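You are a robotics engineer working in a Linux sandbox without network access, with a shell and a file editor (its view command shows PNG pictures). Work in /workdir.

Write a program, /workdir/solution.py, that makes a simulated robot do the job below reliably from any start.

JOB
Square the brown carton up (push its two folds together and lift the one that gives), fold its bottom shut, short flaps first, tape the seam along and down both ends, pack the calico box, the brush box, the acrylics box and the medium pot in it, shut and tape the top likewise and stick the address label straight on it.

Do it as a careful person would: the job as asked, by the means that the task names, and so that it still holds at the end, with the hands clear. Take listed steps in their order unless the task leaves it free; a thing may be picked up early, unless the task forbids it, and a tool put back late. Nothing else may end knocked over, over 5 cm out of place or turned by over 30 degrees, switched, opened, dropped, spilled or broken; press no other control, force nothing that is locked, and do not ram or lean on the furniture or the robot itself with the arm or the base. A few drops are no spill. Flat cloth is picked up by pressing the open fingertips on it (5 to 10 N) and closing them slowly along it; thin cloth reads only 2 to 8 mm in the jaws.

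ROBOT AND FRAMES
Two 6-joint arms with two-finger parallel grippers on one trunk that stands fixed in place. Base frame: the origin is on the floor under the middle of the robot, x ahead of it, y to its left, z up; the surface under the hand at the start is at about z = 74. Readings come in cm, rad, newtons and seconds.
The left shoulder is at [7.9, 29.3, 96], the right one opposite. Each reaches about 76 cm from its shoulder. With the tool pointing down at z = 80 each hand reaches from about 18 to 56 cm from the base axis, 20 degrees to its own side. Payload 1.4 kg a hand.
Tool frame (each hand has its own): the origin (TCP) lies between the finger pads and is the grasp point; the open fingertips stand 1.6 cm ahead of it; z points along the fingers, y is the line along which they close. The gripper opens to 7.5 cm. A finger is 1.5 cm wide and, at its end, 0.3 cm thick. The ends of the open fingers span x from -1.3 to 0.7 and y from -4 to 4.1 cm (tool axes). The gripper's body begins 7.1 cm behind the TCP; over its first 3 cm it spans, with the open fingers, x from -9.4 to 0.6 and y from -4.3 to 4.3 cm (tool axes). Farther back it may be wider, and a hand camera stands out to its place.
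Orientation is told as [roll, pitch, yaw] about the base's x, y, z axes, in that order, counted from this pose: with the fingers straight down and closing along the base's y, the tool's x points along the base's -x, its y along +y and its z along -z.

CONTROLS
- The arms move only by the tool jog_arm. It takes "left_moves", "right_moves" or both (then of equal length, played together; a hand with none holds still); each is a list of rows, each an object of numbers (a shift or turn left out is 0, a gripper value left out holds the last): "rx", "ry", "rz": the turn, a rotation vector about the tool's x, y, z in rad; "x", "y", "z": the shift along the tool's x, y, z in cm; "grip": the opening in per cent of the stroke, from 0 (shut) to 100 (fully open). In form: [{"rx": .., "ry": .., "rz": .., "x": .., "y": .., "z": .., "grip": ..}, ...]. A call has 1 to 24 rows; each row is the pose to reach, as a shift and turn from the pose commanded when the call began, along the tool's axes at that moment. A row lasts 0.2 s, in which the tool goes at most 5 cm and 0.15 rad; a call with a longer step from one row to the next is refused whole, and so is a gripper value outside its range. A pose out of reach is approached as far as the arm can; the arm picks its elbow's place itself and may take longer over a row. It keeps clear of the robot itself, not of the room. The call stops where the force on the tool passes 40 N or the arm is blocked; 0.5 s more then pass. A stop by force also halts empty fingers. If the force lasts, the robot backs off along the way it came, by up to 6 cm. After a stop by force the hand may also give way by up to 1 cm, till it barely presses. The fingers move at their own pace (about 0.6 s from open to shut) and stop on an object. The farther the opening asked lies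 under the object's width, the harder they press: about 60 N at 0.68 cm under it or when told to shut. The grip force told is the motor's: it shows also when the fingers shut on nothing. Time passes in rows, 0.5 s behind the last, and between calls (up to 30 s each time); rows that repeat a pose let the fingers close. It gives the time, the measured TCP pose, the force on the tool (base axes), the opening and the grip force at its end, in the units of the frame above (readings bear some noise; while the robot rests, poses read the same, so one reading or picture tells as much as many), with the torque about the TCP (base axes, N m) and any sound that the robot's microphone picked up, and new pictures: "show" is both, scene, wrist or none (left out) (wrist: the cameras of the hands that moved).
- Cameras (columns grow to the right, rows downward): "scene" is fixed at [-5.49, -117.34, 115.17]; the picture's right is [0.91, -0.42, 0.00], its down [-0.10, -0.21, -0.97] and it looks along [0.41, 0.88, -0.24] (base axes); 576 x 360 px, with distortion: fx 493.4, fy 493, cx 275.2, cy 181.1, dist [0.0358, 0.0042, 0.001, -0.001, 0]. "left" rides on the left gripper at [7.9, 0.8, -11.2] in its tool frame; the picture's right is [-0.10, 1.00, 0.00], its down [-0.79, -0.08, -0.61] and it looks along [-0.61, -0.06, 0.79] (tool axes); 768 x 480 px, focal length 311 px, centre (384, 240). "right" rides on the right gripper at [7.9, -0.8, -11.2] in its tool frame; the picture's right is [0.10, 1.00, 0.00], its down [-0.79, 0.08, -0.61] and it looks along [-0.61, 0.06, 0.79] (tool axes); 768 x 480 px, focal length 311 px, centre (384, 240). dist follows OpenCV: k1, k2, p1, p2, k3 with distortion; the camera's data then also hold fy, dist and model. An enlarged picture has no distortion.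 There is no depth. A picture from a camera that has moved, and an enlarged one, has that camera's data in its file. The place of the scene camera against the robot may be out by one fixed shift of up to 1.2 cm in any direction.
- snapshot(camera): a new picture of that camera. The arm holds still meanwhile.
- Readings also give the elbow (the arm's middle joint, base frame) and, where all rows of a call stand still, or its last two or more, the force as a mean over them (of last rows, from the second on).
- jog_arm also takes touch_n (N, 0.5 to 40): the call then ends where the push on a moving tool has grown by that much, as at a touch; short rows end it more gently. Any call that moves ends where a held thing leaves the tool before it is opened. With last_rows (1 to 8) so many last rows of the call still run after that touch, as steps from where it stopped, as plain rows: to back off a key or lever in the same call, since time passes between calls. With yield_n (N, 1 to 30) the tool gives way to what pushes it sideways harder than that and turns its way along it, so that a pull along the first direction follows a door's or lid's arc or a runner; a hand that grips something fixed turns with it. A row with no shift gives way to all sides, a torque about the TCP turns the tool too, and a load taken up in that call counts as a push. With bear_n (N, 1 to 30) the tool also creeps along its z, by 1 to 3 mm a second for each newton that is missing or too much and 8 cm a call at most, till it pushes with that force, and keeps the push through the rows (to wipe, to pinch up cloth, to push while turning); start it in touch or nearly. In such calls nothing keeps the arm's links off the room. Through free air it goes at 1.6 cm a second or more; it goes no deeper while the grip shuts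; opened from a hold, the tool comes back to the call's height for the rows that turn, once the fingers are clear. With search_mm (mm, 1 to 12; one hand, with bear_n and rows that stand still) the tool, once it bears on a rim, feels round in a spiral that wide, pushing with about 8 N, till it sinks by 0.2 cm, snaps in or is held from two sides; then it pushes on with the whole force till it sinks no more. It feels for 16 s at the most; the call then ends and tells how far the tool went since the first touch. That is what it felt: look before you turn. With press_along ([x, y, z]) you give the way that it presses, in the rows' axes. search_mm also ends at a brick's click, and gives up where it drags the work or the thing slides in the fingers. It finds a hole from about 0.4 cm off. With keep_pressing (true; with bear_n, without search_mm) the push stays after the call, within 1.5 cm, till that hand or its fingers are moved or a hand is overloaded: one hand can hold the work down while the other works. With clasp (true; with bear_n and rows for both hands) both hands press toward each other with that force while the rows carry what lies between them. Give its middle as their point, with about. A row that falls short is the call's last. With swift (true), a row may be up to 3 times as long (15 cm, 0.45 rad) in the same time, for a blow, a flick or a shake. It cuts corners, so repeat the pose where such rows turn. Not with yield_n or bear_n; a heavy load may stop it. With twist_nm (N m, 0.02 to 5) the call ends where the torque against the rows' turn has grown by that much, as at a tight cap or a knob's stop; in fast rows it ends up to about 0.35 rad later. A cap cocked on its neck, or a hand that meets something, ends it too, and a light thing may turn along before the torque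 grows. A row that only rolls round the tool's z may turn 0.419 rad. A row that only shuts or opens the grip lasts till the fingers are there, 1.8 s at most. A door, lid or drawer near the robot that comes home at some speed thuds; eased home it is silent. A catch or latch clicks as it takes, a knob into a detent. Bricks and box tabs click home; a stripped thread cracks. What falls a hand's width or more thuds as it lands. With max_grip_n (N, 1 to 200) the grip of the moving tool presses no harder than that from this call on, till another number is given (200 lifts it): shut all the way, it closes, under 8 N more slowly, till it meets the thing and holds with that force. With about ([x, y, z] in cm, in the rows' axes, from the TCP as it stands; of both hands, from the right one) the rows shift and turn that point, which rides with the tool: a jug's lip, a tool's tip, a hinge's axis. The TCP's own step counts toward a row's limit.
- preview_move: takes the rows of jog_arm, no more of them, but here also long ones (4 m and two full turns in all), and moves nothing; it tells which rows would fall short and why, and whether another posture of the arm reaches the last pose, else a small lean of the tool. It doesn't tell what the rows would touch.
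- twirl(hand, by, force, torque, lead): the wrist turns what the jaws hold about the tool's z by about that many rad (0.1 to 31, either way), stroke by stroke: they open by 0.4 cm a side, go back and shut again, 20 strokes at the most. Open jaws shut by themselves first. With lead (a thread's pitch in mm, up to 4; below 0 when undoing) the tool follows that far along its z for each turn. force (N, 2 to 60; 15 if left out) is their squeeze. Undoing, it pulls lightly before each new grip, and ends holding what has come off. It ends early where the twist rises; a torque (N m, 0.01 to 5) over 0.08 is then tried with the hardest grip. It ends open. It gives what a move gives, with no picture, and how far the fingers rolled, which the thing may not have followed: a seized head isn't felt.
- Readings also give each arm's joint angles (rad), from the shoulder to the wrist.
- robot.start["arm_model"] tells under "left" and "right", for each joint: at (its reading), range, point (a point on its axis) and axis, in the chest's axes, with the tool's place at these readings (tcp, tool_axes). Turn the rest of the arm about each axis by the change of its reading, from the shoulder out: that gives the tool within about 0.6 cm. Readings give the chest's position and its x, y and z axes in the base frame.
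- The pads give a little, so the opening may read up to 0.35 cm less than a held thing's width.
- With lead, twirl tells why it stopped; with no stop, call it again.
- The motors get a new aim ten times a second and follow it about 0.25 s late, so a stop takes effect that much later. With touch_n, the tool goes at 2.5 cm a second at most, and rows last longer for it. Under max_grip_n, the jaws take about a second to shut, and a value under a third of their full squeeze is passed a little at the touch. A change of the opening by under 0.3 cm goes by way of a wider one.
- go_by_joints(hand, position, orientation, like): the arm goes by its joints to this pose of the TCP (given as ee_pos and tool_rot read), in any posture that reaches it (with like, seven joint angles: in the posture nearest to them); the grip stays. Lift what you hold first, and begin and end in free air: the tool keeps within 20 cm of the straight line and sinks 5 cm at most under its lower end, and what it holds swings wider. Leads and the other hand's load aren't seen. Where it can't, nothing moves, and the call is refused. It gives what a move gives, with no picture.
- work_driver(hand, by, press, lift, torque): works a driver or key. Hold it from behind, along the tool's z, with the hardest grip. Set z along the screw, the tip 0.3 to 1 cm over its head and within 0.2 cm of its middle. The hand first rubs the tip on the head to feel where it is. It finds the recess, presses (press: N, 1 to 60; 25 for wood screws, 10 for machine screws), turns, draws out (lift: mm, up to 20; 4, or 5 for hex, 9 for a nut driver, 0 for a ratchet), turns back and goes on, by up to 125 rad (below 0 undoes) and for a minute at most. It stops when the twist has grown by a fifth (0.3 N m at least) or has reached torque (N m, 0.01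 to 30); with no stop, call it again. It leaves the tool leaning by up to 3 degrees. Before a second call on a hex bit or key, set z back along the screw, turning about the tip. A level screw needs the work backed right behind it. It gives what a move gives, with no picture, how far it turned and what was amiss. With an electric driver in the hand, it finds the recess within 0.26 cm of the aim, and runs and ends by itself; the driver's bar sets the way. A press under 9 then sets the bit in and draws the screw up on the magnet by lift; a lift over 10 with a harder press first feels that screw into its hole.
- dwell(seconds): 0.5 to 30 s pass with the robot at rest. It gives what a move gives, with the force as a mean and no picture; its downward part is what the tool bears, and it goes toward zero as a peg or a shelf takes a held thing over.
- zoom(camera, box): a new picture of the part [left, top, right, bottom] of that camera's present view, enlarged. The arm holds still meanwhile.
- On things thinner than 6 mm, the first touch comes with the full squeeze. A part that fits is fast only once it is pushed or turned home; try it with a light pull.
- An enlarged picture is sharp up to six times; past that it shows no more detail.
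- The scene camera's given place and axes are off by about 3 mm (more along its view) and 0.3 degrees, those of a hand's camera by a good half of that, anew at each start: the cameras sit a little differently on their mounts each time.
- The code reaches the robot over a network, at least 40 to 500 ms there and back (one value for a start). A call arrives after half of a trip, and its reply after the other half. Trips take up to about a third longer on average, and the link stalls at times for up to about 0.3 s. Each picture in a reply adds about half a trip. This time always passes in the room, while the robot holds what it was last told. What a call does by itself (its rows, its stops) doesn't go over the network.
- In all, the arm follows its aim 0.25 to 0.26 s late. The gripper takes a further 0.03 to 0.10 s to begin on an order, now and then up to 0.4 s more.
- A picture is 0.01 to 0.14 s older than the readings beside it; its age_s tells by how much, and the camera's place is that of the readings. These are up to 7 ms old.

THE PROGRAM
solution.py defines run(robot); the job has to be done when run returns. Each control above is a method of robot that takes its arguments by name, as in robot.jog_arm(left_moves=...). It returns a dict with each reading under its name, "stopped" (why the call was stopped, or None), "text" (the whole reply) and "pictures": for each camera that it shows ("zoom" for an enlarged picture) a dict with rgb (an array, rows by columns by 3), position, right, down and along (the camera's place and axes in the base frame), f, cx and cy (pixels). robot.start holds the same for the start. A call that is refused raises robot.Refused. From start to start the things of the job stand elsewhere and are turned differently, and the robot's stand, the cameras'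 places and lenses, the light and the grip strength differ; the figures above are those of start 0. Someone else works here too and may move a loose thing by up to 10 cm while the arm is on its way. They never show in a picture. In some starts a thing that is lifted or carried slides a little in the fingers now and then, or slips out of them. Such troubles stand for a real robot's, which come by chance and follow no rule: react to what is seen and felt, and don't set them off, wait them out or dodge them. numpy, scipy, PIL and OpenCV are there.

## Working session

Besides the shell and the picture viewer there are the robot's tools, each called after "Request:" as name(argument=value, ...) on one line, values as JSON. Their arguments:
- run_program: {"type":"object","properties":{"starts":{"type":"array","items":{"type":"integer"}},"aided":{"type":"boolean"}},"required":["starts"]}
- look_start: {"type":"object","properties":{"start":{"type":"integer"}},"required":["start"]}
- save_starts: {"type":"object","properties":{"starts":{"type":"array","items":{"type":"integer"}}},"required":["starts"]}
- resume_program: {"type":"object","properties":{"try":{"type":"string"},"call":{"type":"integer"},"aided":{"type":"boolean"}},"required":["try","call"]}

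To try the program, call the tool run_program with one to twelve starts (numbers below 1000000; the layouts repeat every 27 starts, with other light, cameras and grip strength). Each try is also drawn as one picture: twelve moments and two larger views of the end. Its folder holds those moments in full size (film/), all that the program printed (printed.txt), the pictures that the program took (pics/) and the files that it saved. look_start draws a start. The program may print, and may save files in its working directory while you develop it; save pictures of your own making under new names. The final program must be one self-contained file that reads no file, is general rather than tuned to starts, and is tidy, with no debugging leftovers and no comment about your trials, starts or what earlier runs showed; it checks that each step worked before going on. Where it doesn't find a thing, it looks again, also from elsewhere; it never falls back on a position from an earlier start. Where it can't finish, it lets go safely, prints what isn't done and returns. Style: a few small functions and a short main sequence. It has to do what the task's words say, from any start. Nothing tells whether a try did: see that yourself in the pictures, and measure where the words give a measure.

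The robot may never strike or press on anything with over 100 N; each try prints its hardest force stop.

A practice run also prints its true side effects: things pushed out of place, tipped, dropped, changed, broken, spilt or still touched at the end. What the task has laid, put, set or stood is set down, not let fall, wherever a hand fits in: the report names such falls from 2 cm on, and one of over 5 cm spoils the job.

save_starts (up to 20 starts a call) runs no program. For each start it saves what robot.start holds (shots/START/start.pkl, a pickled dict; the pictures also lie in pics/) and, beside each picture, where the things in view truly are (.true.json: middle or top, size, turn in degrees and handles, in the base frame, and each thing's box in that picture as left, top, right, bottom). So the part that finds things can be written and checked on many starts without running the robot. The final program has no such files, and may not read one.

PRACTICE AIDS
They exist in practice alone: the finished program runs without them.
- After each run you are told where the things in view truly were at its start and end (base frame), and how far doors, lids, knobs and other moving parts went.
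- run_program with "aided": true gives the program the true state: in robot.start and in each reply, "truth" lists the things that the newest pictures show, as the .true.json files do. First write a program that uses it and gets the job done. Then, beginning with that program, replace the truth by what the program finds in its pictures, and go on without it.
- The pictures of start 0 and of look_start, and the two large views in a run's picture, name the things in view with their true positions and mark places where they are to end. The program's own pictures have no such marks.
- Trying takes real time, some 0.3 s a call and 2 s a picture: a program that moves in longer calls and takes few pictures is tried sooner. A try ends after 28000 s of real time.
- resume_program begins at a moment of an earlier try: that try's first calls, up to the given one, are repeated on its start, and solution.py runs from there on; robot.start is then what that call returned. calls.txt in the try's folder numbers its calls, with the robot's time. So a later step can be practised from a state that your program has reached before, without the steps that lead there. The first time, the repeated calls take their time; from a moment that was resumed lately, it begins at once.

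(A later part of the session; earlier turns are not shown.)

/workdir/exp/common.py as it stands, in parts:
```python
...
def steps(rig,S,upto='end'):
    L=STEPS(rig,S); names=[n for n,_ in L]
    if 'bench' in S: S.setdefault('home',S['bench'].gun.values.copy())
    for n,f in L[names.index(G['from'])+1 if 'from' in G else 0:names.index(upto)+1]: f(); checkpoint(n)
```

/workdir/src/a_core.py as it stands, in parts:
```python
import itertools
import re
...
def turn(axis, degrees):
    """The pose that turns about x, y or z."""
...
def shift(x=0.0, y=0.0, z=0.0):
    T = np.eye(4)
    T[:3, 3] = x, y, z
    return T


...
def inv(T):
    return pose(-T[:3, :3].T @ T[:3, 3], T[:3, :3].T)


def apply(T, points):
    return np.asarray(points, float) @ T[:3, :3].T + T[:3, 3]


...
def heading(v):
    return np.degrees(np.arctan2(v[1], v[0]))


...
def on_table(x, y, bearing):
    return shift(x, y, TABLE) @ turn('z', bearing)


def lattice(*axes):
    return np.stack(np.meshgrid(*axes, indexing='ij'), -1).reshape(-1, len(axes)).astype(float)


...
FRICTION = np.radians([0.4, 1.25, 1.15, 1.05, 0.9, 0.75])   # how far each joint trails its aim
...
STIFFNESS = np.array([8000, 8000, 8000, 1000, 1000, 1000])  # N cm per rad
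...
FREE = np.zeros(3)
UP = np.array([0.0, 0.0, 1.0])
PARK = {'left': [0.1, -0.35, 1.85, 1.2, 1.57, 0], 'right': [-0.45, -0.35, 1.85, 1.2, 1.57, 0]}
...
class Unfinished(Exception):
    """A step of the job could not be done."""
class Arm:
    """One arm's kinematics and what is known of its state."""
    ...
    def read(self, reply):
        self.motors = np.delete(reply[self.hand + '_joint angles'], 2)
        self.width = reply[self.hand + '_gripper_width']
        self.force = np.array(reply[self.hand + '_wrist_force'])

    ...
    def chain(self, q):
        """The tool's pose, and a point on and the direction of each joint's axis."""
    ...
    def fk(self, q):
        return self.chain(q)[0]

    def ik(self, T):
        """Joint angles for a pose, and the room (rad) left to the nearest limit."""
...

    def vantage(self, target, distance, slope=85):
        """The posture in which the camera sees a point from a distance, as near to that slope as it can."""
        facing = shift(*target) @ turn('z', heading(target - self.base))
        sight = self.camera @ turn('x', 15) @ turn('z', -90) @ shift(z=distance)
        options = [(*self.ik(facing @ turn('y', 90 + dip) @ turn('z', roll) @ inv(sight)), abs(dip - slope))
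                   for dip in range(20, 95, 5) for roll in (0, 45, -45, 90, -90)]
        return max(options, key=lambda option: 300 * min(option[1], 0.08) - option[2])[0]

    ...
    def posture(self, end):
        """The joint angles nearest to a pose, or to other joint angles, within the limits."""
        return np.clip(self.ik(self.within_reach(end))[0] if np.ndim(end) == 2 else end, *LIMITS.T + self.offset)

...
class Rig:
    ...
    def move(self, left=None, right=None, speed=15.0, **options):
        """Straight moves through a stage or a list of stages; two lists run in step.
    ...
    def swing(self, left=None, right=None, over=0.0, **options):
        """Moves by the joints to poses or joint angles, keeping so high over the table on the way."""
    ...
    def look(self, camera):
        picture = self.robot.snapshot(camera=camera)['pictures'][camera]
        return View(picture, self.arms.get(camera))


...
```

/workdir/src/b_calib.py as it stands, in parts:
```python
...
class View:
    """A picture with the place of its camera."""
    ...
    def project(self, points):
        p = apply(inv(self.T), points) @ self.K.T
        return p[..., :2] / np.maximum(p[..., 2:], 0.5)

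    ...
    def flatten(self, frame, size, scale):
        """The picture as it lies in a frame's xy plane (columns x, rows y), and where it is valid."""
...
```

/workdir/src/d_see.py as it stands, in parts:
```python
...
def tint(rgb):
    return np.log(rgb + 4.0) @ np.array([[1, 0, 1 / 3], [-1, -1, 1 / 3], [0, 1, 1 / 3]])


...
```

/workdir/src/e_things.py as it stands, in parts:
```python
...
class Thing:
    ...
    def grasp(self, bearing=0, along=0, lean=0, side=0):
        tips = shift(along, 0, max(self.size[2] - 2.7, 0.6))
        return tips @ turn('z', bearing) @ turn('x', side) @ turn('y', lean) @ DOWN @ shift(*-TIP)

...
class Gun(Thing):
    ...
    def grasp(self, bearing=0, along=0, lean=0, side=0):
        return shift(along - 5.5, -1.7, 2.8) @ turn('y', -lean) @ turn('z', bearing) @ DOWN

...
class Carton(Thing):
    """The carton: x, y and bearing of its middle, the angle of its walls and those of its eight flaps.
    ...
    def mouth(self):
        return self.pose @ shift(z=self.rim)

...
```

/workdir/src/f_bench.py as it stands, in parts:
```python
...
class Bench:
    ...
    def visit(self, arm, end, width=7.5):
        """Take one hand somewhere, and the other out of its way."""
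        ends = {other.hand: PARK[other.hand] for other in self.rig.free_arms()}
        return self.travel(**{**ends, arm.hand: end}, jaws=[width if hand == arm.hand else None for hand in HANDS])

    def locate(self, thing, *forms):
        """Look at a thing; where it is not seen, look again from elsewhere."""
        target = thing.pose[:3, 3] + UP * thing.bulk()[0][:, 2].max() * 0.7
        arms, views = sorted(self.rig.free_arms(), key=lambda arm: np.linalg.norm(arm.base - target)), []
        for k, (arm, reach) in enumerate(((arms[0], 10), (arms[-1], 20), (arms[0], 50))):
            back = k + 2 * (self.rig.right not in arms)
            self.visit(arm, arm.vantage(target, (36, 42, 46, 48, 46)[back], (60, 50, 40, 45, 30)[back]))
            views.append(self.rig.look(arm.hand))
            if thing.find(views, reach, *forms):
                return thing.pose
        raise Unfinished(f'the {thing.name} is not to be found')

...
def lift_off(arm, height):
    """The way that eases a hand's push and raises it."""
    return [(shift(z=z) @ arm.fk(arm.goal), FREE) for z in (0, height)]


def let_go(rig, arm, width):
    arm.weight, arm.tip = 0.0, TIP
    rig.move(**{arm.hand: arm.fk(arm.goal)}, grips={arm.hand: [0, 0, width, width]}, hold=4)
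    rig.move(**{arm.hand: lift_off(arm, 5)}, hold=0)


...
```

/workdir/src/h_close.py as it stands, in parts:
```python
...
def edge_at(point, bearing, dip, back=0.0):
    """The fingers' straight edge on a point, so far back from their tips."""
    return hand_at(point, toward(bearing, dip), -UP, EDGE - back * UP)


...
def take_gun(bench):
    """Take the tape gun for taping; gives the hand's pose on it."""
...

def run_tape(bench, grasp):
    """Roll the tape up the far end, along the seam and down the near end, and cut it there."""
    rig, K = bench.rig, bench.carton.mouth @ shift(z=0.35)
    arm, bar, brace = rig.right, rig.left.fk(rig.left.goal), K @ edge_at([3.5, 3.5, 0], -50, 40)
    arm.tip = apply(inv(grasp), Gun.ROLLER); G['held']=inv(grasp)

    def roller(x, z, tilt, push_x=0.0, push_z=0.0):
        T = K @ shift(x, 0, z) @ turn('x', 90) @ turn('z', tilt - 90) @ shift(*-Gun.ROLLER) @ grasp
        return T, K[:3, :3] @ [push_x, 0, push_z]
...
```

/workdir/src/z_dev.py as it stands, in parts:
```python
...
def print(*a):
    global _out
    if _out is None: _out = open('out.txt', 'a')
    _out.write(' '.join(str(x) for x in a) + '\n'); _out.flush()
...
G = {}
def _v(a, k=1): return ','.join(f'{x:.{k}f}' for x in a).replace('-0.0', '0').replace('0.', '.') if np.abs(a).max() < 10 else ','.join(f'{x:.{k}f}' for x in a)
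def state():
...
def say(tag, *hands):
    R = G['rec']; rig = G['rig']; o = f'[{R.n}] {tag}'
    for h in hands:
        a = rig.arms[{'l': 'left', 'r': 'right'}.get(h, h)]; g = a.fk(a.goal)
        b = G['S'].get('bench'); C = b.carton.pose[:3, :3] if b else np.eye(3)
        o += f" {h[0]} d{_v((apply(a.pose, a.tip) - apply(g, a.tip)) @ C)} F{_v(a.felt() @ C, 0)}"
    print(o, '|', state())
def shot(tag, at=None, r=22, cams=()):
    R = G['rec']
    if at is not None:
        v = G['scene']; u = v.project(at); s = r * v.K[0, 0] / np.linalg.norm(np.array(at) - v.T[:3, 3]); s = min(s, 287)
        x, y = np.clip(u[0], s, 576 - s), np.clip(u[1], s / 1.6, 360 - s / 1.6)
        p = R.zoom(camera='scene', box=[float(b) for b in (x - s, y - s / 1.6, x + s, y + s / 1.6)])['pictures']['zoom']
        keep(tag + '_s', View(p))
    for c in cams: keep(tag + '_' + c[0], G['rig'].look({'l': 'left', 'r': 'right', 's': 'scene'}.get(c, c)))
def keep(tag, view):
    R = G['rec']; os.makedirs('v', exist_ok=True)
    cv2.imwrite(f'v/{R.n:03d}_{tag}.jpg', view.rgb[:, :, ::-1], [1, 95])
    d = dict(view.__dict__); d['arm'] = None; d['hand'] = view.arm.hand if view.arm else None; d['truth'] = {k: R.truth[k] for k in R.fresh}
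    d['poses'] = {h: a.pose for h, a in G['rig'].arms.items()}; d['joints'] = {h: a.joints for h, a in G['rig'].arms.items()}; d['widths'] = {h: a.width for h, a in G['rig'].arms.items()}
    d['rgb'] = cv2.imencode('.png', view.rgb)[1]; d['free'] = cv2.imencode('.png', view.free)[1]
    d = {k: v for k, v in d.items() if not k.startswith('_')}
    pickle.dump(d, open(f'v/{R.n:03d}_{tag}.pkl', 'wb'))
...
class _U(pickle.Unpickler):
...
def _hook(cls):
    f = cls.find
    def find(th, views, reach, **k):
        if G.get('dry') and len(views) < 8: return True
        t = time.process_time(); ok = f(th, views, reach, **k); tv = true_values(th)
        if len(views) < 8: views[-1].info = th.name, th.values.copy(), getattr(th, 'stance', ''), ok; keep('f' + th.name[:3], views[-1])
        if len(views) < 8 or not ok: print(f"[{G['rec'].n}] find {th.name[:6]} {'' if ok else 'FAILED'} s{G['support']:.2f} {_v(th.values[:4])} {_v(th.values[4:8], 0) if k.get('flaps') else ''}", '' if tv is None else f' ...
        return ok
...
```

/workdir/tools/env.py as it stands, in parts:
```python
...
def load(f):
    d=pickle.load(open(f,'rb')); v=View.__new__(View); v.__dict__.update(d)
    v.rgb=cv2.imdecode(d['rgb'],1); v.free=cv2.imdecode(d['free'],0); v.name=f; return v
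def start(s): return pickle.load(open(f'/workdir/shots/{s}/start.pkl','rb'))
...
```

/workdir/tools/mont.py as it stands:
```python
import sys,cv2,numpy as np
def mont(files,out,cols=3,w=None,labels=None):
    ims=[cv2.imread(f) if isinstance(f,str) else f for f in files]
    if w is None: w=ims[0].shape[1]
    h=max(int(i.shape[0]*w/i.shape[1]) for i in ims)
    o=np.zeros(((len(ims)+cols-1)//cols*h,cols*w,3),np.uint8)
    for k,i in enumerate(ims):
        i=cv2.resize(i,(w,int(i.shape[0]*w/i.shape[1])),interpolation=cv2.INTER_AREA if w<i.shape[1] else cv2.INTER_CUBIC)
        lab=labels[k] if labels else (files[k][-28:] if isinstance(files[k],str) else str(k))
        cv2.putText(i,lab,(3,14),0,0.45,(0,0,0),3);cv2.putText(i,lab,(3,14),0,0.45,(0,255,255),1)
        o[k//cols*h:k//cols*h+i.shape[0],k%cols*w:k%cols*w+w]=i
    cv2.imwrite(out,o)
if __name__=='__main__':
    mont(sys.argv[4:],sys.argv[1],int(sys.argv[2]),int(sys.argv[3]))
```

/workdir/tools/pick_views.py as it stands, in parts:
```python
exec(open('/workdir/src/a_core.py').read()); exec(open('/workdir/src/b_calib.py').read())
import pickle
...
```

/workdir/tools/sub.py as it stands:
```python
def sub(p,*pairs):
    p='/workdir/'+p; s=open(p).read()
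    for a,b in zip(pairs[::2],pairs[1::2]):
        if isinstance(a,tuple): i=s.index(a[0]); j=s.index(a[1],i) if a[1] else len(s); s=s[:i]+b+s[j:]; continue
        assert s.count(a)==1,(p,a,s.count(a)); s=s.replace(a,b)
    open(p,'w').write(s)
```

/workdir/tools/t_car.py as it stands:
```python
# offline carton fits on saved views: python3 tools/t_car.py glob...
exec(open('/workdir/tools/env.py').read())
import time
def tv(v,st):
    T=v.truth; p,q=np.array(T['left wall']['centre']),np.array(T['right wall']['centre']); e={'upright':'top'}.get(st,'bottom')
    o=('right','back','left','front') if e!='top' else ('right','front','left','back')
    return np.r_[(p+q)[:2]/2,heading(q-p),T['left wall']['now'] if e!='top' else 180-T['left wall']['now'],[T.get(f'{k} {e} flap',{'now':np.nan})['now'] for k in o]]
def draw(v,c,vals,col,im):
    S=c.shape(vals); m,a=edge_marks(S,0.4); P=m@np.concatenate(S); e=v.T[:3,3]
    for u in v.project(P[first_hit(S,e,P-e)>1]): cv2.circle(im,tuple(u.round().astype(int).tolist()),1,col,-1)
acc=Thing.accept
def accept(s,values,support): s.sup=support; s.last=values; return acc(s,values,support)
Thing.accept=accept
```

```bash
cd /workdir && ./show 3 512 | sed 's/ t90 W8. F 90 90 90 90//'
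```

```text
06:45:36
## runs/069_start0
[122] find tape g  s0.78 58.2,-47.7,42.3  err -.2,.2,-.7 
[128] find tape g FAILED s0.44 58.2,-47.7,42.3  err -.3,.0,-.7 
[132] 14.5,-5.0,8.0 r d-1.3,-.1,-.6 F1,1,-0 | C.2,.0 y-1 t90 W88 F 90 88 90 90
[133] 12.6,-5.0,5.0 r d-.1,.2,-.2 F-0,0,-1 | C.2,.0 y-1 t90 W88 F 90 88 90 90
[134] 12.6,-5.0,5.0,-5.0,0.0 r d.2,.5,-.1 F-5,0,-2 | C.2,.0 y-0 t90 W88 F 90 88 90 90
   [135] !! heard: rip, rip
[135] 12.8,-0.8,5.0,-5.0,0.0 r d-.1,0,-.1 F-5,0,-1 | C.1,.1 y-1 t90 W88 F 90 88 90 90
[136] 12.8,2.3,8.0 r d-.4,-.2,-.5 F0,1,-2 | C.1,.1 y-0 t90 W88 F 90 88 90 90
[137] 10.3,2.1,12.0,0.0,0.0 r d-.2,-.1,-.1 F1,1,-2 | C.1,.1 y-0 t90 W88 F 90 88 90 90
[138] 10.3,1.0,12.0 r d.2,.2,.8 F1,2,-3 | C.1,.1 y-0 t90 W88 F 90 88 90 90
   [139] !! heard: rip
[139] 10.3,1.0,12.0,0.0,-7.0 r d2.3,-3.1,-3.8 F-3,-1,1 | C.0,.0 y-0 t90 W88 F 90 88 90 90
   [140] !! heard: snap
[140] 10.3,-2.8,12.0,0.0,-7.0 r d2.3,-3.0,-3.6 F-3,-1,1 | C.0,.0 y-0 t90 W88 F 90 88 90 90
[141] 10.3,-6.4,12.0,0.0,-7.0 r d2.8,-2.7,-2.6 F-3,-0,-1 | C0,.0 y-1 t90 W88 F 90 88 90 90
[142] 10.3,-9.0,12.0,0.0,-7.0 r d3.4,-2.2,-1.6 F-3,0,-3 | C-.1,.0 y-1 t90 W88 F 90 88 90 90
[143] 10.3,-10.6,12.0,0.0,-7.0 r d3.0,-2.7,-2.6 F-3,-0,-1 | C-.5,-.1 y-2 t90 W87 F 90 88 90 90
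[145] 5.5,-13.2,18.0,0.0,-7.0 r d7.8,-4.2,.2 F-1,7,-12 | C-2.3,-.8 y-4 t90 W87 F 90 89 90 90
[146] 0.1,-13.2,18.0,0.0,-7.0 r d5.8,-3.7,-.7 F-3,4,-9 | t90 W92 F 90 90 90 90
[147] 0.1,-13.9,18.0,0.0,-7.0 r d5.7,-3.4,-.3 F-0,7,-13 | t90 W92 F 90 90 90 90
[148] 0.1,-14.2,18.0,0.0,-7.0 r d5.8,-3.2,-.1 F0,7,-14 | t90 W92 F 90 90 90 90
[149] aside | t90 W92 F 90 90 90 90
[150] -1.0,-14.3,30.0,-0.5,-7.0 r d5.0,-5.3,-.9 F-7,0,-0 | t90 W92 F 90 90 90 90
[151] -1.0,-15.2,30.0,-0.5,-7.0 r d5.3,-4.3,.0 F-4,2,-4 | t90 W92 F 90 90 90 90
[152] -4.7,-15.2,30.0,-0.5,-7.0 r d-.4,-1.2,-.1 F7,12,-21 | t90 W92 F 90 90 90 90
[153] -1.9,-15.2,30.0,-0.5,-7.0 r d-1.7,0,-.6 F1,1,-7 | t90 W92 F 90 90 90 90
[154] -1.9,-15.7,30.0,-0.5,-7.0 r d-.9,.4,.1 F0,0,-7 | t90 W92 F 90 90 90 90
[155] -8.0,-15.7,43.0,-0.5,-7.0 r d6.3,-2.7,3.4 F-11,-3,-2 | t88 W92 F 90 90 90 90
[156] -8.0,-12.3,43.0,-0.5,-7.0 r d5.2,-4.7,1.1 F-5,1,-4 | t89 W92 F 90 90 90 90
[157] -8.0,-11.2,43.0,-0.5,-7.0 r d5.1,-5.2,.4 F-6,1,-3 | t89 W92 F 90 90 90 90
[158] -8.0,-10.8,43.0,-0.5,-7.0 r d5.0,-5.3,.3 F-5,2,-3 | t89 W92 F 90 90 90 90
[159] -8.0,-10.6,43.0,-0.5,-7.0 r d4.9,-5.4,.2 F-4,2,-4 | t88 W92 F 90 90 90 90
[160] brace l d-6.0,0.1,-10.8 F0,1,1 | t88 W92 F 90 90 90 90
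[161] -9.5,-10.3,47.0,-0.5,-6.0 r d5.5,-4.5,1.3 F-10,-1,1 | t87 W92 F 90 90 90 90
[162] -10.3,-10.3,47.0,-0.5,-6.0 r d4.6,-4.1,.9 F-4,2,-4 | t86 W92 F 90 90 90 90
[163] -11.1,-10.3,47.0,-0.5,-6.0 r d4.9,-4.1,1.0 F-7,0,-2 | t86 W92 F 90 90 90 90
[164] -11.9,-10.3,47.0,-0.5,-6.0 r d4.7,-4.2,1.0 F-6,1,-3 | t86 W92 F 90 90 90 90
[165] -12.7,-10.3,47.0,-0.5,-6.0 r d5.3,-4.6,1.2 F-7,1,-2 | t86 W92 F 90 90 90 90
[166] -13.5,-10.3,47.0,-0.5,-6.0 r d6.0,-5.0,1.3 F-8,1,-2 | t86 W92 F 90 90 90 90
[167] -14.3,-10.3,47.0,-0.5,-6.0 r d3.2,-3.5,.4 F1,5,-7 | t87 W92 F 90 90 90 90
[168] -12.1,-13.1,50.0 r d.1,-.7,.2 F1,2,-0 | t88 W92 F 90 90 90 90
[169] -11.4,-16.5,50.0,6.0 r d4.9,-3.9,2.6 F3,3,-2 | t88 W92 F 90 90 90 90
   [171] !! the left forearm leant on something, up to 5 N
[172] -13.8,-5.0,30.0 r d-.9,-1.1,-.7 F1,2,-1 | t88 W92 F 90 89 90 90
[175] 24.0,4.0,10.0 r d-.5,-.5,-.4 F1,1,-3 | t88 W92 F 90 89 90 90
[178] laid r d-1.1,1.3,.6 F0,-1,-0 | t88 W92 F 90 89 90 90
[182] find carton FAILED s0.06 45.7,-16.2,-43.8,87.2  err 18.0,-29.2,20.7,-5.0 
[184] find carton FAILED s0.08 45.7,-16.2,-43.8,87.2  err 18.0,-29.2,20.7,-5.0 
[186] find carton  s0.63 27.0,12.4,-63.3,91.9  err -.7,-.6,1.2,-.3 
== checkpoint tape at call 186, 432 s, real 170
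end 186 calls 432 s real 170 cpu 6
```

View /workdir/tmp/a.png

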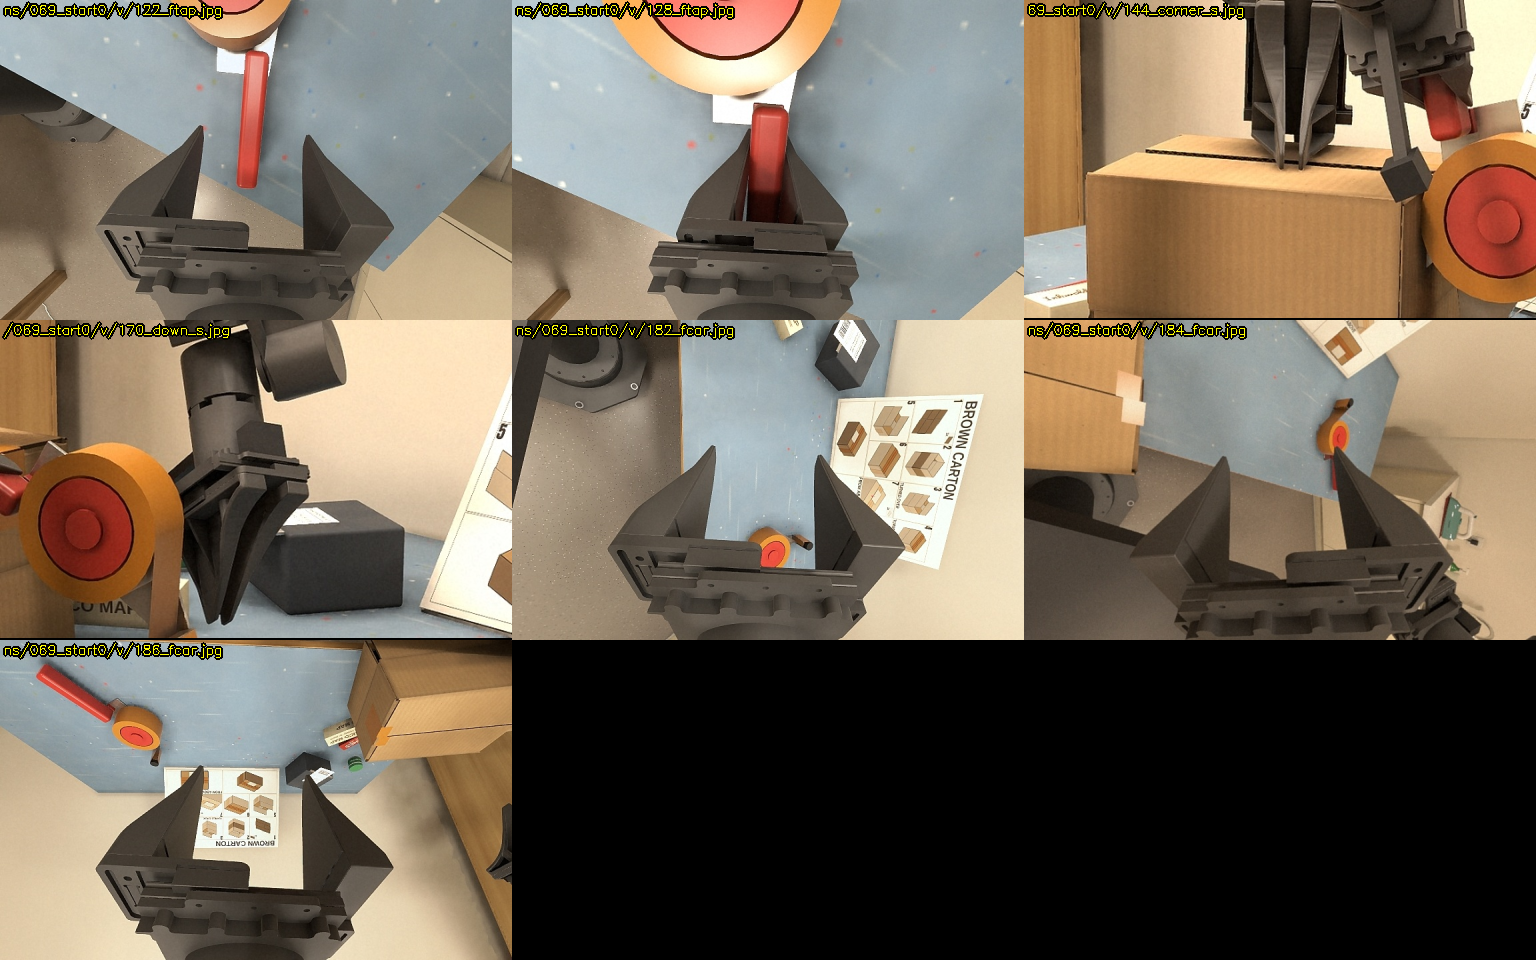

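```bash
cd /workdir && cat > tools/t_comp.py <<'EOF'
exec(open('/workdir/tools/env.py').read())
s=start(0); arm=Arm('right',s); gun=Gun(); grasp=gun.grasp(180,0,20); arm.tip=apply(inv(grasp),Gun.ROLLER); print(arm.tip)
for rim in (17.55,10.3):
  K=on_table(44.3,-15,-42)@shift(z=rim)
  for x,z,tilts in ((12.8,-4,(-10,5,20)),(10,1.5,(-10,0,12,25,35)),(0,1.5,(0,15,30,45)),(-9,1.5,(15,30,45)),(-12.8,-4,(35,50))):
    for tilt in tilts:
        T=K@shift(x,0,z)@turn('x',90)@turn('z',tilt-90)@shift(*-Gun.ROLLER)@grasp; q,room=arm.ik(T)
        T,p,a=arm.chain(q); J=np.cross(a,apply(T,arm.tip)-p)@K[:3,:3]; C=J.T@np.diag(1/STIFFNESS)@J
        print(rim,x,tilt,f'room {room:.2f}','Cx',C[0],'Cz',C[2],f'ratio {C[2,0]/C[2,2]:.2f} {C[2,1]/C[2,2]:.2f}','fric',(np.abs(J).T@FRICTION))
EOF
python3 tools/t_comp.py
```

```text
[18.45  3.35  6.77]
17.55 12.8 -10 room 0.53 Cx [ 1.97  0.18 -0.06] Cz [-0.06  0.27  0.54] ratio -0.11 0.51 fric [2.09 1.08 1.92]
17.55 12.8 5 room 0.69 Cx [1.99 0.18 0.4 ] Cz [0.4  0.47 0.67] ratio 0.59 0.69 fric [2.1  1.28 2.13]
17.55 12.8 20 room 0.88 Cx [1.74 0.1  0.75] Cz [0.75 0.67 1.03] ratio 0.73 0.65 fric [1.95 1.47 2.43]
17.55 10 -10 room 0.55 Cx [ 1.92  0.21 -0.09] Cz [-0.09  0.26  0.52] ratio -0.16 0.49 fric [1.89 0.97 1.88]
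17.55 10 0 room 0.66 Cx [1.95 0.21 0.22] Cz [0.22 0.39 0.59] ratio 0.37 0.65 fric [1.91 1.1  2.03]
17.55 10 12 room 0.82 Cx [1.82 0.17 0.53] Cz [0.53 0.56 0.82] ratio 0.65 0.68 fric [1.83 1.24 2.23]
17.55 10 25 room 1.02 Cx [1.53 0.04 0.73] Cz [0.73 0.71 1.16] ratio 0.63 0.61 fric [1.65 1.38 2.49]
17.55 10 35 room 0.95 Cx [ 1.25 -0.1   0.75] Cz [0.75 0.77 1.4 ] ratio 0.54 0.55 fric [1.45 1.46 2.65]
17.55 0 0 room 0.83 Cx [1.76 0.34 0.24] Cz [0.24 0.49 0.62] ratio 0.40 0.80 fric [1.77 1.14 2.  ]
17.55 0 15 room 1.10 Cx [1.5  0.18 0.49] Cz [0.49 0.74 0.92] ratio 0.53 0.81 fric [1.55 1.33 2.23]
17.55 0 30 room 0.92 Cx [ 1.15 -0.14  0.48] Cz [0.48 0.81 1.14] ratio 0.42 0.71 fric [1.19 1.46 2.41]
17.55 0 45 room 0.72 Cx [ 0.89 -0.46  0.34] Cz [0.34 0.6  1.09] ratio 0.32 0.55 fric [0.81 1.48 2.34]
17.55 -9 15 room 1.02 Cx [1.27 0.02 0.26] Cz [0.26 0.84 0.91] ratio 0.29 0.91 fric [1.17 1.34 2.16]
17.55 -9 30 room 0.90 Cx [ 1.11 -0.4   0.2 ] Cz [0.2  0.69 0.88] ratio 0.22 0.79 fric [1.   1.38 2.18]
17.55 -9 45 room 0.78 Cx [ 1.01 -0.62  0.21] Cz [0.21 0.33 0.7 ] ratio 0.30 0.47 fric [1.21 1.32 1.93]
17.55 -12.8 35 room 0.69 Cx [ 1.17 -0.59  0.12] Cz [0.12 0.52 0.7 ] ratio 0.17 0.74 fric [1.34 1.5  1.98]
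17.55 -12.8 50 room 0.63 Cx [ 1.05 -0.68  0.23] Cz [0.23 0.14 0.56] ratio 0.41 0.26 fric [1.5  1.4  1.64]
10.3 12.8 -10 room 0.53 Cx [ 2.04  0.22 -0.01] Cz [-0.01  0.31  0.54] ratio -0.01 0.57 fric [2.35 1.23 1.91]
10.3 12.8 5 room 0.69 Cx [2.05 0.22 0.45] Cz [0.45 0.51 0.66] ratio 0.69 0.76 fric [2.34 1.45 2.1 ]
10.3 12.8 20 room 0.88 Cx [1.79 0.15 0.8 ] Cz [0.8  0.72 1.  ] ratio 0.80 0.71 fric [2.18 1.67 2.39]
10.3 10 -10 room 0.55 Cx [ 1.97  0.24 -0.03] Cz [-0.03  0.29  0.52] ratio -0.05 0.56 fric [2.16 1.13 1.89]
10.3 10 0 room 0.66 Cx [1.99 0.24 0.28] Cz [0.28 0.43 0.59] ratio 0.46 0.72 fric [2.16 1.27 2.04]
10.3 10 12 room 0.82 Cx [1.86 0.2  0.59] Cz [0.59 0.61 0.82] ratio 0.72 0.74 fric [2.06 1.44 2.23]
10.3 10 25 room 0.87 Cx [1.56 0.08 0.79] Cz [0.79 0.78 1.15] ratio 0.68 0.67 fric [1.85 1.61 2.48]
10.3 10 35 room 0.69 Cx [ 1.27 -0.07  0.79] Cz [0.79 0.84 1.39] ratio 0.57 0.61 fric [1.62 1.72 2.63]
10.3 0 0 room 0.83 Cx [1.79 0.38 0.29] Cz [0.29 0.54 0.62] ratio 0.47 0.88 fric [1.98 1.36 2.  ]
10.3 0 15 room 0.82 Cx [1.52 0.21 0.53] Cz [0.53 0.81 0.92] ratio 0.58 0.88 fric [1.71 1.59 2.23]
10.3 0 30 room 0.64 Cx [ 1.16 -0.12  0.5 ] Cz [0.5  0.89 1.14] ratio 0.44 0.78 fric [1.28 1.75 2.4 ]
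10.3 0 45 room 0.47 Cx [ 0.89 -0.46  0.34] Cz [0.34 0.67 1.07] ratio 0.32 0.63 fric [0.81 1.8  2.3 ]
10.3 -9 15 room 0.72 Cx [1.27 0.04 0.28] Cz [0.28 0.91 0.92] ratio 0.30 0.99 fric [1.24 1.64 2.17]
10.3 -9 30 room 0.62 Cx [ 1.11 -0.4   0.19] Cz [0.19 0.76 0.88] ratio 0.21 0.87 fric [1.03 1.68 2.17]
10.3 -9 45 room 0.53 Cx [ 1.02 -0.65  0.19] Cz [0.19 0.38 0.69] ratio 0.27 0.56 fric [1.33 1.62 1.89]
10.3 -12.8 35 room 0.46 Cx [ 1.18 -0.62  0.1 ] Cz [0.1  0.57 0.67] ratio 0.15 0.85 fric [1.46 1.8  1.92]
10.3 -12.8 50 room 0.46 Cx [ 1.08 -0.72  0.22] Cz [0.22 0.16 0.52] ratio 0.42 0.31 fric [1.67 1.66 1.53]
```

```bash
cd /workdir && cat > tools/t_tape.py <<'EOF'
# unrolled tape path from saved carton views
exec(open('/workdir/tools/t_car.py').read())
rows=[]
for f in sum([sorted(glob.glob(g)) for g in sys.argv[1:]],[]):
    v=load(f); c=Carton(); c.stance=v.info[2]; c.values=v.info[1].copy()
    if not v.info[3]: continue
    K=c.mouth@shift(z=.35); parts=[]
    for F,L in ((K@shift(-11.35,-8,-9)@turn('y',-90),9),(K@shift(-11.35,-8),22.7),(K@shift(11.35,-8)@turn('y',90),9)):
        im=v.flatten(F,(L,16),18)[0]; parts+=[im*(apply(inv(F),v.T[:3,3])[2]>0),np.zeros((len(im),3,3),np.uint8)]
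    rows.append(np.hstack(parts)[:,:,::-1])
if len(rows)%2: rows.append(rows[0]*0)
cv2.imwrite('tmp/b.png',np.vstack([np.hstack(rows[i:i+2]) for i in range(0,len(rows),2)]))
EOF
python3 tools/t_tape.py runs/069*/v/186_fcar.pkl runs/067*/v/161_fcar.pkl
```

```text
(no output)
```

View /workdir/tmp/b.png

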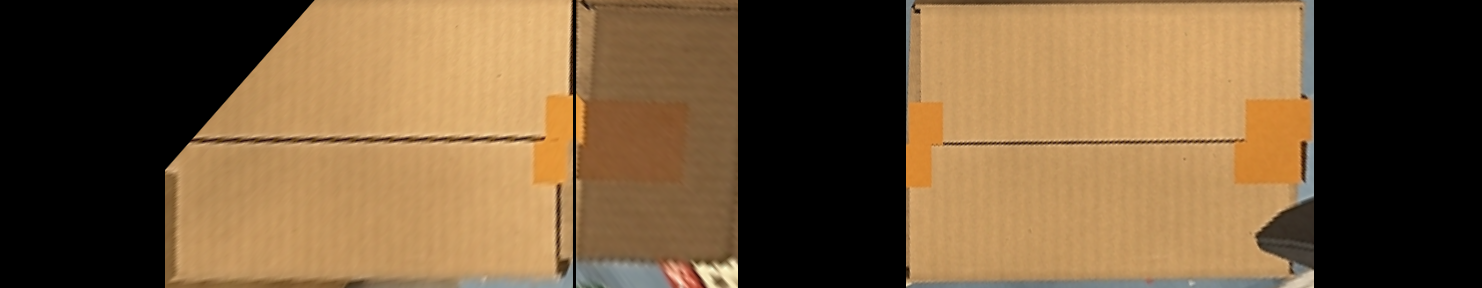

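```bash
cd /workdir && cat > tmp/e.py <<'EOF'
exec(open('tools/sub.py').read())
sub('src/h_close.py',('def run_tape(',None),'''class Roller:
    """Leads the roller of the held tape gun: x runs along the seam, z is the height over it."""

    def __init__(self, bench, grasp):
        self.rig, self.arm, self.grasp = bench.rig, bench.rig.right, grasp
        self.K = bench.carton.mouth @ shift(z=0.35)
        self.arm.tip = apply(inv(grasp), Gun.ROLLER); G['held']=inv(grasp)

    @property
    def place(self):
        return apply(inv(self.K) @ self.arm.pose, self.arm.tip)[::2]

    def stage(self, x, z, tilt, push_x=0.0, push_z=0.0):
        T = self.K @ shift(x, 0, z) @ turn('x', 90) @ turn('z', tilt - 90) @ shift(*-Gun.ROLLER) @ self.grasp
        return T, self.K[:3, :3] @ [push_x, 0, push_z]

    def roll(self, *steps, braced=False, speed=3, hold=0):
        """Take the roller through steps; a bracing left hand pushes back."""
        way, left = [self.stage(*step) for step in steps], self.rig.left
        brace = [(left.fk(left.goal), left.push * UP - [0.6, 0.6, 0] * push) for _, push in way]
        self.rig.move(brace if braced else None, way, speed=speed, hold=hold); say(_v(steps[-1]),'r')
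        return self.place

    def roll_to(self, x, z, tilt, push_x=0.0, push_z=0.0, **options):
        """Bring the roller to a place, making up for the soft arm's lag."""
        aim, pressed = np.array([x, z], float), np.abs([push_x, push_z]) > 1
        for _ in range(4):
            lag = (x, z) - self.roll((*aim, tilt, push_x, push_z), hold=1, **options)
            if np.abs(lag * pressed).max() > 2:
                raise Unfinished('the tape gun ran off the carton')
            if np.abs(lag * ~pressed).max() < 0.5:
                break
            aim += 0.6 * lag * ~pressed
        return self.place

    def up_far_end(self):
        self.roll((17, -5, 10), (14.5, -5, 8), speed=10)
        self.roll((12.6, -5, 5))
        wall = self.roll_to(12.7, -5, 5, -5, braced=True)[0]
        self.roll_to(wall, -1, 5, -5, braced=True)
        self.roll((wall, -1, 5), (wall, 2.6, 2), braced=True)
        return wall - 3

    def along_seam(self, x):
        self.roll_to(x, 2.4, 0)
        top = self.roll((x, 1, 0), hold=2)[1]
        top = self.roll_to(x, top, 0, -0.2, -7)[1]
        top = self.roll_to(5.5, top, 10, -0.2, -7)[1]
        aside = [self.K @ edge_at([x, 7, 2], -50, dip) for x, dip in ((0, 20), (3.5, 40))]
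        self.rig.move(lift_off(self.rig.left, 2) + aside)
        for x, tilt in ((-2, 25), (-8, 40), (-9.7, 45)):
            top = self.roll_to(x, top, tilt, -0.2, -7, speed=4)[1]
        return top

    def down_near_end(self, top):
        brace = self.K @ edge_at([3.5, 3.5, 0], -50, 40)
        self.roll((*self.place, 45), (-11.5, top + 0.4, 48), (-13.5, top - 0.5, 50))
        self.rig.move([shift(z=2) @ brace, brace, (brace, -13 * UP)], speed=8); say('brace','l')
        self.roll_to(-13.5, -1.4, 50)
        wall = self.roll((-12.3, -1.4, 50), hold=2)[0]
        wall = self.roll_to(wall, -1.4, 50, 6, braced=True)[0]
        self.roll_to(wall, -5.6, 50, 6, braced=True); shot('down',self.K[:3,3],18)
        self.roll((wall, -5.3, 50, 2), (wall - 0.4, -5.3, 30, 2), (wall - 2.4, -5, 30), braced=True, speed=4)


def run_tape(bench, grasp):
    """Roll the tape up the far end, along the seam and down the near end, and cut it there."""
    rig, arm, roller = bench.rig, bench.rig.right, Roller(bench, grasp)
    rig.move(right=lift_off(arm, 6), speed=10)
    clear = arm.posture(shift(z=15) @ arm.fk(arm.goal)) * [1, 1, 1, 1, 1, 0] - [0.2, 0, 0, 0, 0, 0]
    rig.swing(right=clear, hold=0)
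    rig.swing(right=roller.stage(24, 4, 10)[0], hold=0)
    with contextlib.suppress(Unfinished):
        roller.down_near_end(roller.along_seam(roller.up_far_end()))
    x, z = roller.place
    rig.move(lift_off(rig.left, 5), [(arm.pose, FREE), roller.stage(1.08 * x, 6, 20 - 0.7 * x)], speed=10)
    rig.swing(PARK['left'], over=bench.carton.rim + 2.5)
    roller.roll((16, 6, 25), (24, 4, 10), speed=18)
    rig.swing(right=clear, hold=0)


def tape_gaps(bench):
    """Look at the seam and both ends; tells at how many marks on them there is no tape."""
    rig, carton = bench.rig, bench.carton
    K = bench.locate(carton) @ shift(z=carton.rim + 0.35)
    views = []
    for arm, bearing, distance in ((rig.right, 130, 36), (rig.left, -8, 44)):
        bench.visit(arm, arm.vantage(K[:3, 3], distance, 42, carton.values[2] + bearing))
        views.append(rig.look(arm.hand))
    seam = [(x, 0) for x in np.linspace(-10, 10, 12)]
    taped = {}
    for view, end in zip(views, (11.35, -11.35)):
        carton.find([view], 4)
        for x, z in seam + [(end, z) for z in (-1.5, -3.2, -4.9)]:
            row = view.project(apply(carton.mouth, lattice([x], (-4.2, -1, 1, 4.2), [z + 0.35])))
            colours = np.array([tint(cv2.getRectSubPix(view.rgb, (3, 3), pixel).mean((0, 1)))[:2] for pixel in row])
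            taped[x, z] = max(taped.get((x, z), 0), np.linalg.norm(colours[[1, 2]] - colours[[0, 3]], axis=1).min())
    print('tape',_v(np.array(list(taped.values())),2))
    return sum(contrast < 0.08 for contrast in taped.values())


def tape_seam(bench):
    rig, gun, grasp = bench.rig, bench.gun, take_gun(bench)
    run_tape(bench, grasp)
    rig.swing(right=shift(z=2) @ gun.pose @ grasp, over=21)
    rig.move(right=gun.pose @ grasp, speed=4); say('laid','r')
    let_go(rig, rig.right, 5); G['held']=None
    tape_gaps(bench)
''')
sub('src/a_core.py','import itertools','import contextlib\nimport itertools','def vantage(self, target, distance, slope=85):','def vantage(self, target, distance, slope=85, bearing=None):',
"turn('z', heading(target - self.base))\n        sight","turn('z', heading(target - self.base) if bearing is None else bearing)\n        sight")
sub('src/z_dev.py',"def find(th, views, reach, **k):","def find(th, views, reach, *a):\n        k = dict(flaps=getattr(th, 'stance', 'lying') != 'lying')","f(th, views, reach, **k)","f(th, views, reach, *a)",
"    print(o, '|', state())","    st = state(); a, _, b = st.partition('W'); print(o, '|', a.replace(' t90 ', '').replace(' t0 ', ''), 'W' + b if b != G.get('lastW') else ''); G['lastW'] = b")
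EOF
python3 tmp/e.py; ./go tape runs/067_start0/ck_fold.pkl | cut -c1-100; python3 - <<'EOF'
exec(open('/workdir/tools/env.py').read())
s=start(0)
for h,b,d in(('right',130,36),('right',120,36),('right',140,34),('left',-8,44)):
  for rim in(17.5,10.3):
    a=Arm(h,s); K=on_table(44.3,-15,-42)@shift(z=rim); q=a.vantage(K[:3,3],d,42,-42+b); print(h,b,q,a.ik(a.fk(q))[1].round(2),(inv(K)@a.fk(q)@a.camera)[:3,3])
EOF
```

```text
06:46:51
## dry resume
   roll_to>roll 138 LR 1.8 tipA-groller @14/14
   lean along_seam:1290 left 0.0cm 10deg
   run_tape>along_seam 139 LR 1.8 tipA-groller @2/12
   roll_to>roll 140 LR 0.9 body-groll @10/16
   roll_to>roll 141 LR 1.0 body-gplate @1/1
   roll_to>roll 142 LR 0.8 body-groll @8/14
   down_near_end>roll 146 rK 2.1 motor-trunk @14/14
   lean down_near_end:1298 left 0.0cm 9deg
   run_tape>down_near_end 147 LR 2.4 elbow-ghandle @4/12
   roll_to>roll 148 LR 2.4 elbow-ghandle @6/7; rK 2.1 motor-trunk @2/7
   roll_to>roll 150 LR 2.5 upper-ghandle @3/3
   lean run_tape:1316 left 0.0cm 4deg
   lean roll:1261 right 0.0cm 1deg
   tape_seam>let_go 159 rE -1.0 finA-tape 0 @1/1
   tape_seam>let_go 160 rE 1.5 finA-tape 0 @2/3
tape .02,.01,.02,.01,.01,.02,.06,.01,.01,.10,.01,.02,.01,.01,.01,.00,.01,.01
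-- tape
end 169 calls 124 s real 3 cpu 4
right 130 [ 0.09  0.07  1.27  1.47  1.3  -2.  ] 0.06 [ 13.27 -15.82  29.49]
right 130 [ 0.2   0.01  1.6   1.21  1.41 -1.93] 0.13 [ 11.57 -13.79  31.18]
right 120 [-0.05 -0.12  1.57  1.3   1.15 -1.9 ] 0.15 [ 12.73 -22.05  25.46]
right 120 [-0.11  0.29  1.35  1.44  1.1  -1.36] 0.1 [ 13.79 -23.88  23.14]
right 140 [ 0.27  0.17  1.15  1.52  1.46 -2.05] 0.01 [11.01 -9.24 30.81]
right 140 [ 0.37  0.1   1.52  1.23  1.57 -1.98] 0.08 [ 8.91 -7.47 31.95]
left -8 [ 1.14  0.19  1.12  1.33  1.99 -0.4 ] 0.21 [-33.38   4.69  28.28]
left -8 [0.85 0.17 1.34 1.16 1.56 0.07] 0.38 [-33.38   4.69  28.28]
```

```bash
cd /workdir && python3 - <<'EOF'
exec(open('/workdir/tools/env.py').read())
s=start(0); a=Arm('right',s)
for x,b,d,sl in((11,110,34,42),(11,120,34,42),(14,105,34,42),(9,115,32,35),(16,100,32,45)):
  for rim in(17.5,10.3):
    K=on_table(45.3,-15,-42)@shift(z=rim); q=a.vantage(apply(K,[x,0,0]),d,sl,-42+b); v=View(s['pictures']['right'],a); v.T=a.fk(q)@a.camera
    u=v.project(apply(K,[[-10,0,0],[0,0,0],[11.3,4,-5],[11.3,-4,-5]])).round()
    print(x,b,q,a.ik(a.fk(q))[1].round(2),(inv(K)@v.T)[:3,3],u.tolist())
EOF
```

```text
11 110 [-0.23  0.1   1.49  1.14  1.07 -1.87] 0.19 [ 19.91 -24.47  21.85] [[461.0, 286.0], [429.0, 233.0], [383.0, 138.0], [434.0, 119.0]]
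11 110 [-0.23  0.08  1.8   0.85  1.07 -1.87] 0.19 [ 19.91 -24.47  21.85] [[461.0, 286.0], [429.0, 233.0], [383.0, 138.0], [434.0, 119.0]]
11 120 [-0.05  0.35  0.99  1.46  1.31 -1.97] 0.07 [ 20.75 -16.89  27.85] [[432.0, 296.0], [412.0, 239.0], [371.0, 142.0], [432.0, 129.0]]
11 120 [-0.05  0.25  1.42  1.13  1.31 -1.97] 0.09 [ 20.75 -16.89  27.85] [[432.0, 296.0], [412.0, 239.0], [371.0, 142.0], [432.0, 129.0]]
14 105 [-0.24  0.13  1.46  1.1   1.1  -1.79] 0.27 [ 20.74 -25.16  21.85] [[483.0, 302.0], [448.0, 250.0], [397.0, 160.0], [446.0, 141.0]]
14 105 [-0.24  0.11  1.77  0.81  1.1  -1.79] 0.27 [ 20.74 -25.16  21.85] [[483.0, 302.0], [448.0, 250.0], [397.0, 160.0], [446.0, 141.0]]
9 115 [-0.26  0.09  1.62  1.06  0.94 -1.96] 0.1 [ 20.08 -23.76  18.35] [[451.0, 277.0], [420.0, 222.0], [376.0, 114.0], [432.0, 100.0]]
9 115 [-0.22  0.58  1.1   1.4   1.01 -1.38] 0.13 [ 20.08 -23.76  18.35] [[523.0, 195.0], [457.0, 177.0], [350.0, 133.0], [379.0, 80.0]]
16 100 [-0.12  0.2   1.37  1.08  1.27 -1.63] 0.43 [ 19.93 -22.28  22.63] [[509.0, 323.0], [468.0, 268.0], [407.0, 179.0], [459.0, 153.0]]
16 100 [-0.12  0.18  1.69  0.79  1.27 -1.63] 0.43 [ 19.93 -22.28  22.63] [[509.0, 323.0], [468.0, 268.0], [407.0, 179.0], [459.0, 153.0]]
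```

```bash
cd /workdir && cat > tmp/e.py <<'EOF'
exec(open('tools/sub.py').read())
sub('src/h_close.py',('def tape_gaps(','def tape_seam'),'''def shows_tape(view, K, x, z):
    """Whether the card on both sides of the seam has another colour than the card beside it."""
    pixels = view.project(apply(K, lattice([x], (-1, 1, -4.2, 4.2), [z + 0.35])))
    colours = tint(np.array([cv2.getRectSubPix(view.rgb, (3, 3), pixel).mean((0, 1)) for pixel in pixels]))
    G.setdefault('con',[]).append(np.linalg.norm(colours[:2, :2] - colours[2:, :2], axis=1).min())
    return np.linalg.norm(colours[:2, :2] - colours[2:, :2], axis=1).min() > 0.08


def taped(bench):
    """Look at the seam and at both ends; tells for each mark on them whether it is under tape."""
    rig, carton = bench.rig, bench.carton
    bench.locate(carton)
    K, marks = carton.mouth, []
    for arm, x, bearing, distance in ((rig.right, 11.35, 110, 34), (rig.left, -11.35, -8, 34)):
        bench.visit(arm, arm.vantage(apply(K, [x, 0, 0]), distance, 42, carton.values[2] + bearing))
        view = rig.look(arm.hand); view.info = 'carton', carton.values.copy(), carton.stance, True; keep('end',view)
        marks += [shows_tape(view, K, x, z) for z in (-1.7, -3.2, -4.7)]
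    marks += [shows_tape(bench.view, K, x, 0) for x in np.linspace(-9.8, 9.8, 12)]
    print('tape',_v(np.array(G.pop('con'))*100,0))
    return marks


''','    tape_gaps(bench)\n','    taped(bench)\n','edge_at([x, 7, 2], -50, dip) for x, dip in ((0, 20), (3.5, 40))','edge_at([x, 9, 2], -50, dip) for x, dip in ((-1, 20), (0, 30))')
sub('src/f_bench.py','''            views.append(self.rig.look(arm.hand))
''','''            self.view = self.rig.look(arm.hand)
            views.append(self.view)
''')
EOF
python3 tmp/e.py; ./go tape runs/067_start0/ck_fold.pkl | grep 'LR [01]' | cut -c1-100
```

```text
   roll_to>roll 138 LR 1.8 tipA-groller @14/14
   run_tape>along_seam 139 LR 1.8 tipA-groller @2/11
```

Request:
resume_program(try="067_start0", call=120, aided=true)

```text
start 0: the program ran to its end; ended at 411 s after 55 calls; force stops 0; side effects: kit gun on the floor; picture: runs/070_start0/film.png
truly, at the start (base frame, cm): brown carton middle [52.0, -15.9, 74.2], turned -97.0 degrees; calico box middle [40.8, 2.0, 75.8], turned 14.0 degrees; brown carton inside top [47.8, -15.3, 81.8], turned -97.0 degrees; brush box middle [42.7, 11.3, 75.0], turned 22.0 degrees; acrylics box middle [30.5, 20.4, 75.7], turned 176.0 degrees; medium pot middle [58.1, 25.1, 75.9], turned -75.0 degrees; address label middle [61.5, 11.3, 81.5], turned -99.0 degrees; brown carton front bottom flap middle [43.4, -14.8, 74.2], turned to 0.0 degrees (shut 90.0, open 0.0); brown carton back bottom flap middle [41.5, -29.6, 75.1], turned to 0.0 degrees (shut 90.0, open 0.0); brown carton left bottom flap middle [44.3, -11.3, 74.8], turned to 0.0 degrees (shut 90.0, open 0.0); brown carton right bottom flap middle [41.5, -33.2, 74.4], turned to -0.0 degrees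 (shut 90.0, open 0.0); brown carton back wall middle [50.1, -30.7, 75.1], turned to 178.0 degrees (shut 90.0, open 0.0); brown carton left wall middle [52.5, -12.4, 74.8], turned to 2.0 degrees (shut 90.0, open 0.0); brown carton right wall middle [49.7, -34.2, 74.4], turned to 2.0 degrees (shut 90.0, open 0.0); brown carton front top flap middle [60.6, -17.0, 74.2], turned to 0.0 degrees (shut 90.0, open 0.0); brown carton back top flap middle [58.7, -31.8, 75.1], turned to 0.0 degrees (shut 90.0, open 0.0)
truly, at the end (base frame, cm): brown carton middle [40.4, -21.3, 86.4], turned -44.0 degrees; calico box middle [41.3, 5.0, 75.8], turned 15.0 degrees; brown carton inside top [45.8, -15.8, 90.6], turned -44.0 degrees; brush box middle [42.6, 11.5, 75.0], turned 21.0 degrees; acrylics box middle [30.5, 20.4, 75.7], turned 176.0 degrees; medium pot middle [58.1, 25.1, 75.9], turned -75.0 degrees; address label middle [61.5, 11.3, 81.5], turned -99.0 degrees; brown carton left bottom flap middle [40.6, -11.0, 90.8], turned to 90.0 degrees (shut 90.0, open 0.0); brown carton left wall middle [38.0, -8.2, 86.4], turned to 87.5 degrees (shut 90.0, open 0.0); brown carton back bottom flap middle [48.9, -13.4, 91.2], turned to 90.3 degrees (shut 90.0, open 0.0); brown carton front bottom flap middle [43.1, -18.5, 91.2], turned to 90.3 degrees (shut 90.0, open 0.0); brown carton left top flap middle [38.0, -8.2, 78.2], turned to 0.0 degrees (shut 90.0, open 0.0); brown carton back wall middle [51.6, -10.7, 86.4], turned to 92.5 degrees (shut 90.0, open 0.0); brown carton right bottom flap middle [51.4, -21.0, 90.8], turned to 90.0 degrees (shut 90.0, open 0.0); brown carton back top flap middle [51.5, -10.8, 77.8], turned to 1.9 degrees (shut 90.0, open 0.0); brown carton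 front top flap middle [40.5, -21.2, 77.8], turned to 1.4 degrees (shut 90.0, open 0.0)
truly, parts that move: brown carton front bottom flap turns from 90 (shut) to 0 (open) degrees: 0 at the start, 0 to 90.3 on the way, 90.3 at the end; brown carton back bottom flap turns from 90 (shut) to 0 (open) degrees: 0 at the start, 0 to 90.3 on the way, 90.3 at the end; brown carton left bottom flap turns from 90 (shut) to 0 (open) degrees: 0 at the start, 0 to 90 on the way, 90 at the end; brown carton right bottom flap turns from 90 (shut) to 0 (open) degrees: -0 at the start, -0 to 90 on the way, 90 at the end; brown carton back wall turns from 90 (shut) to 0 (open) degrees: 178 at the start, 92.5 to 178 on the way, 92.5 at the end; brown carton left wall turns from 90 (shut) to 0 (open) degrees: 2 at the start, 2 to 87.5 on the way, 87.5 at the end; brown carton right wall turns from 90 (shut) to 0 (open) degrees: 2 at the start, 2 to 87.5 on the way, 87.5 at the end; brown carton front top flap turns from 90 (shut) to 0 (open) degrees: 0 at the start, 0 to 4.4 on the way, 1.4 at the end
```

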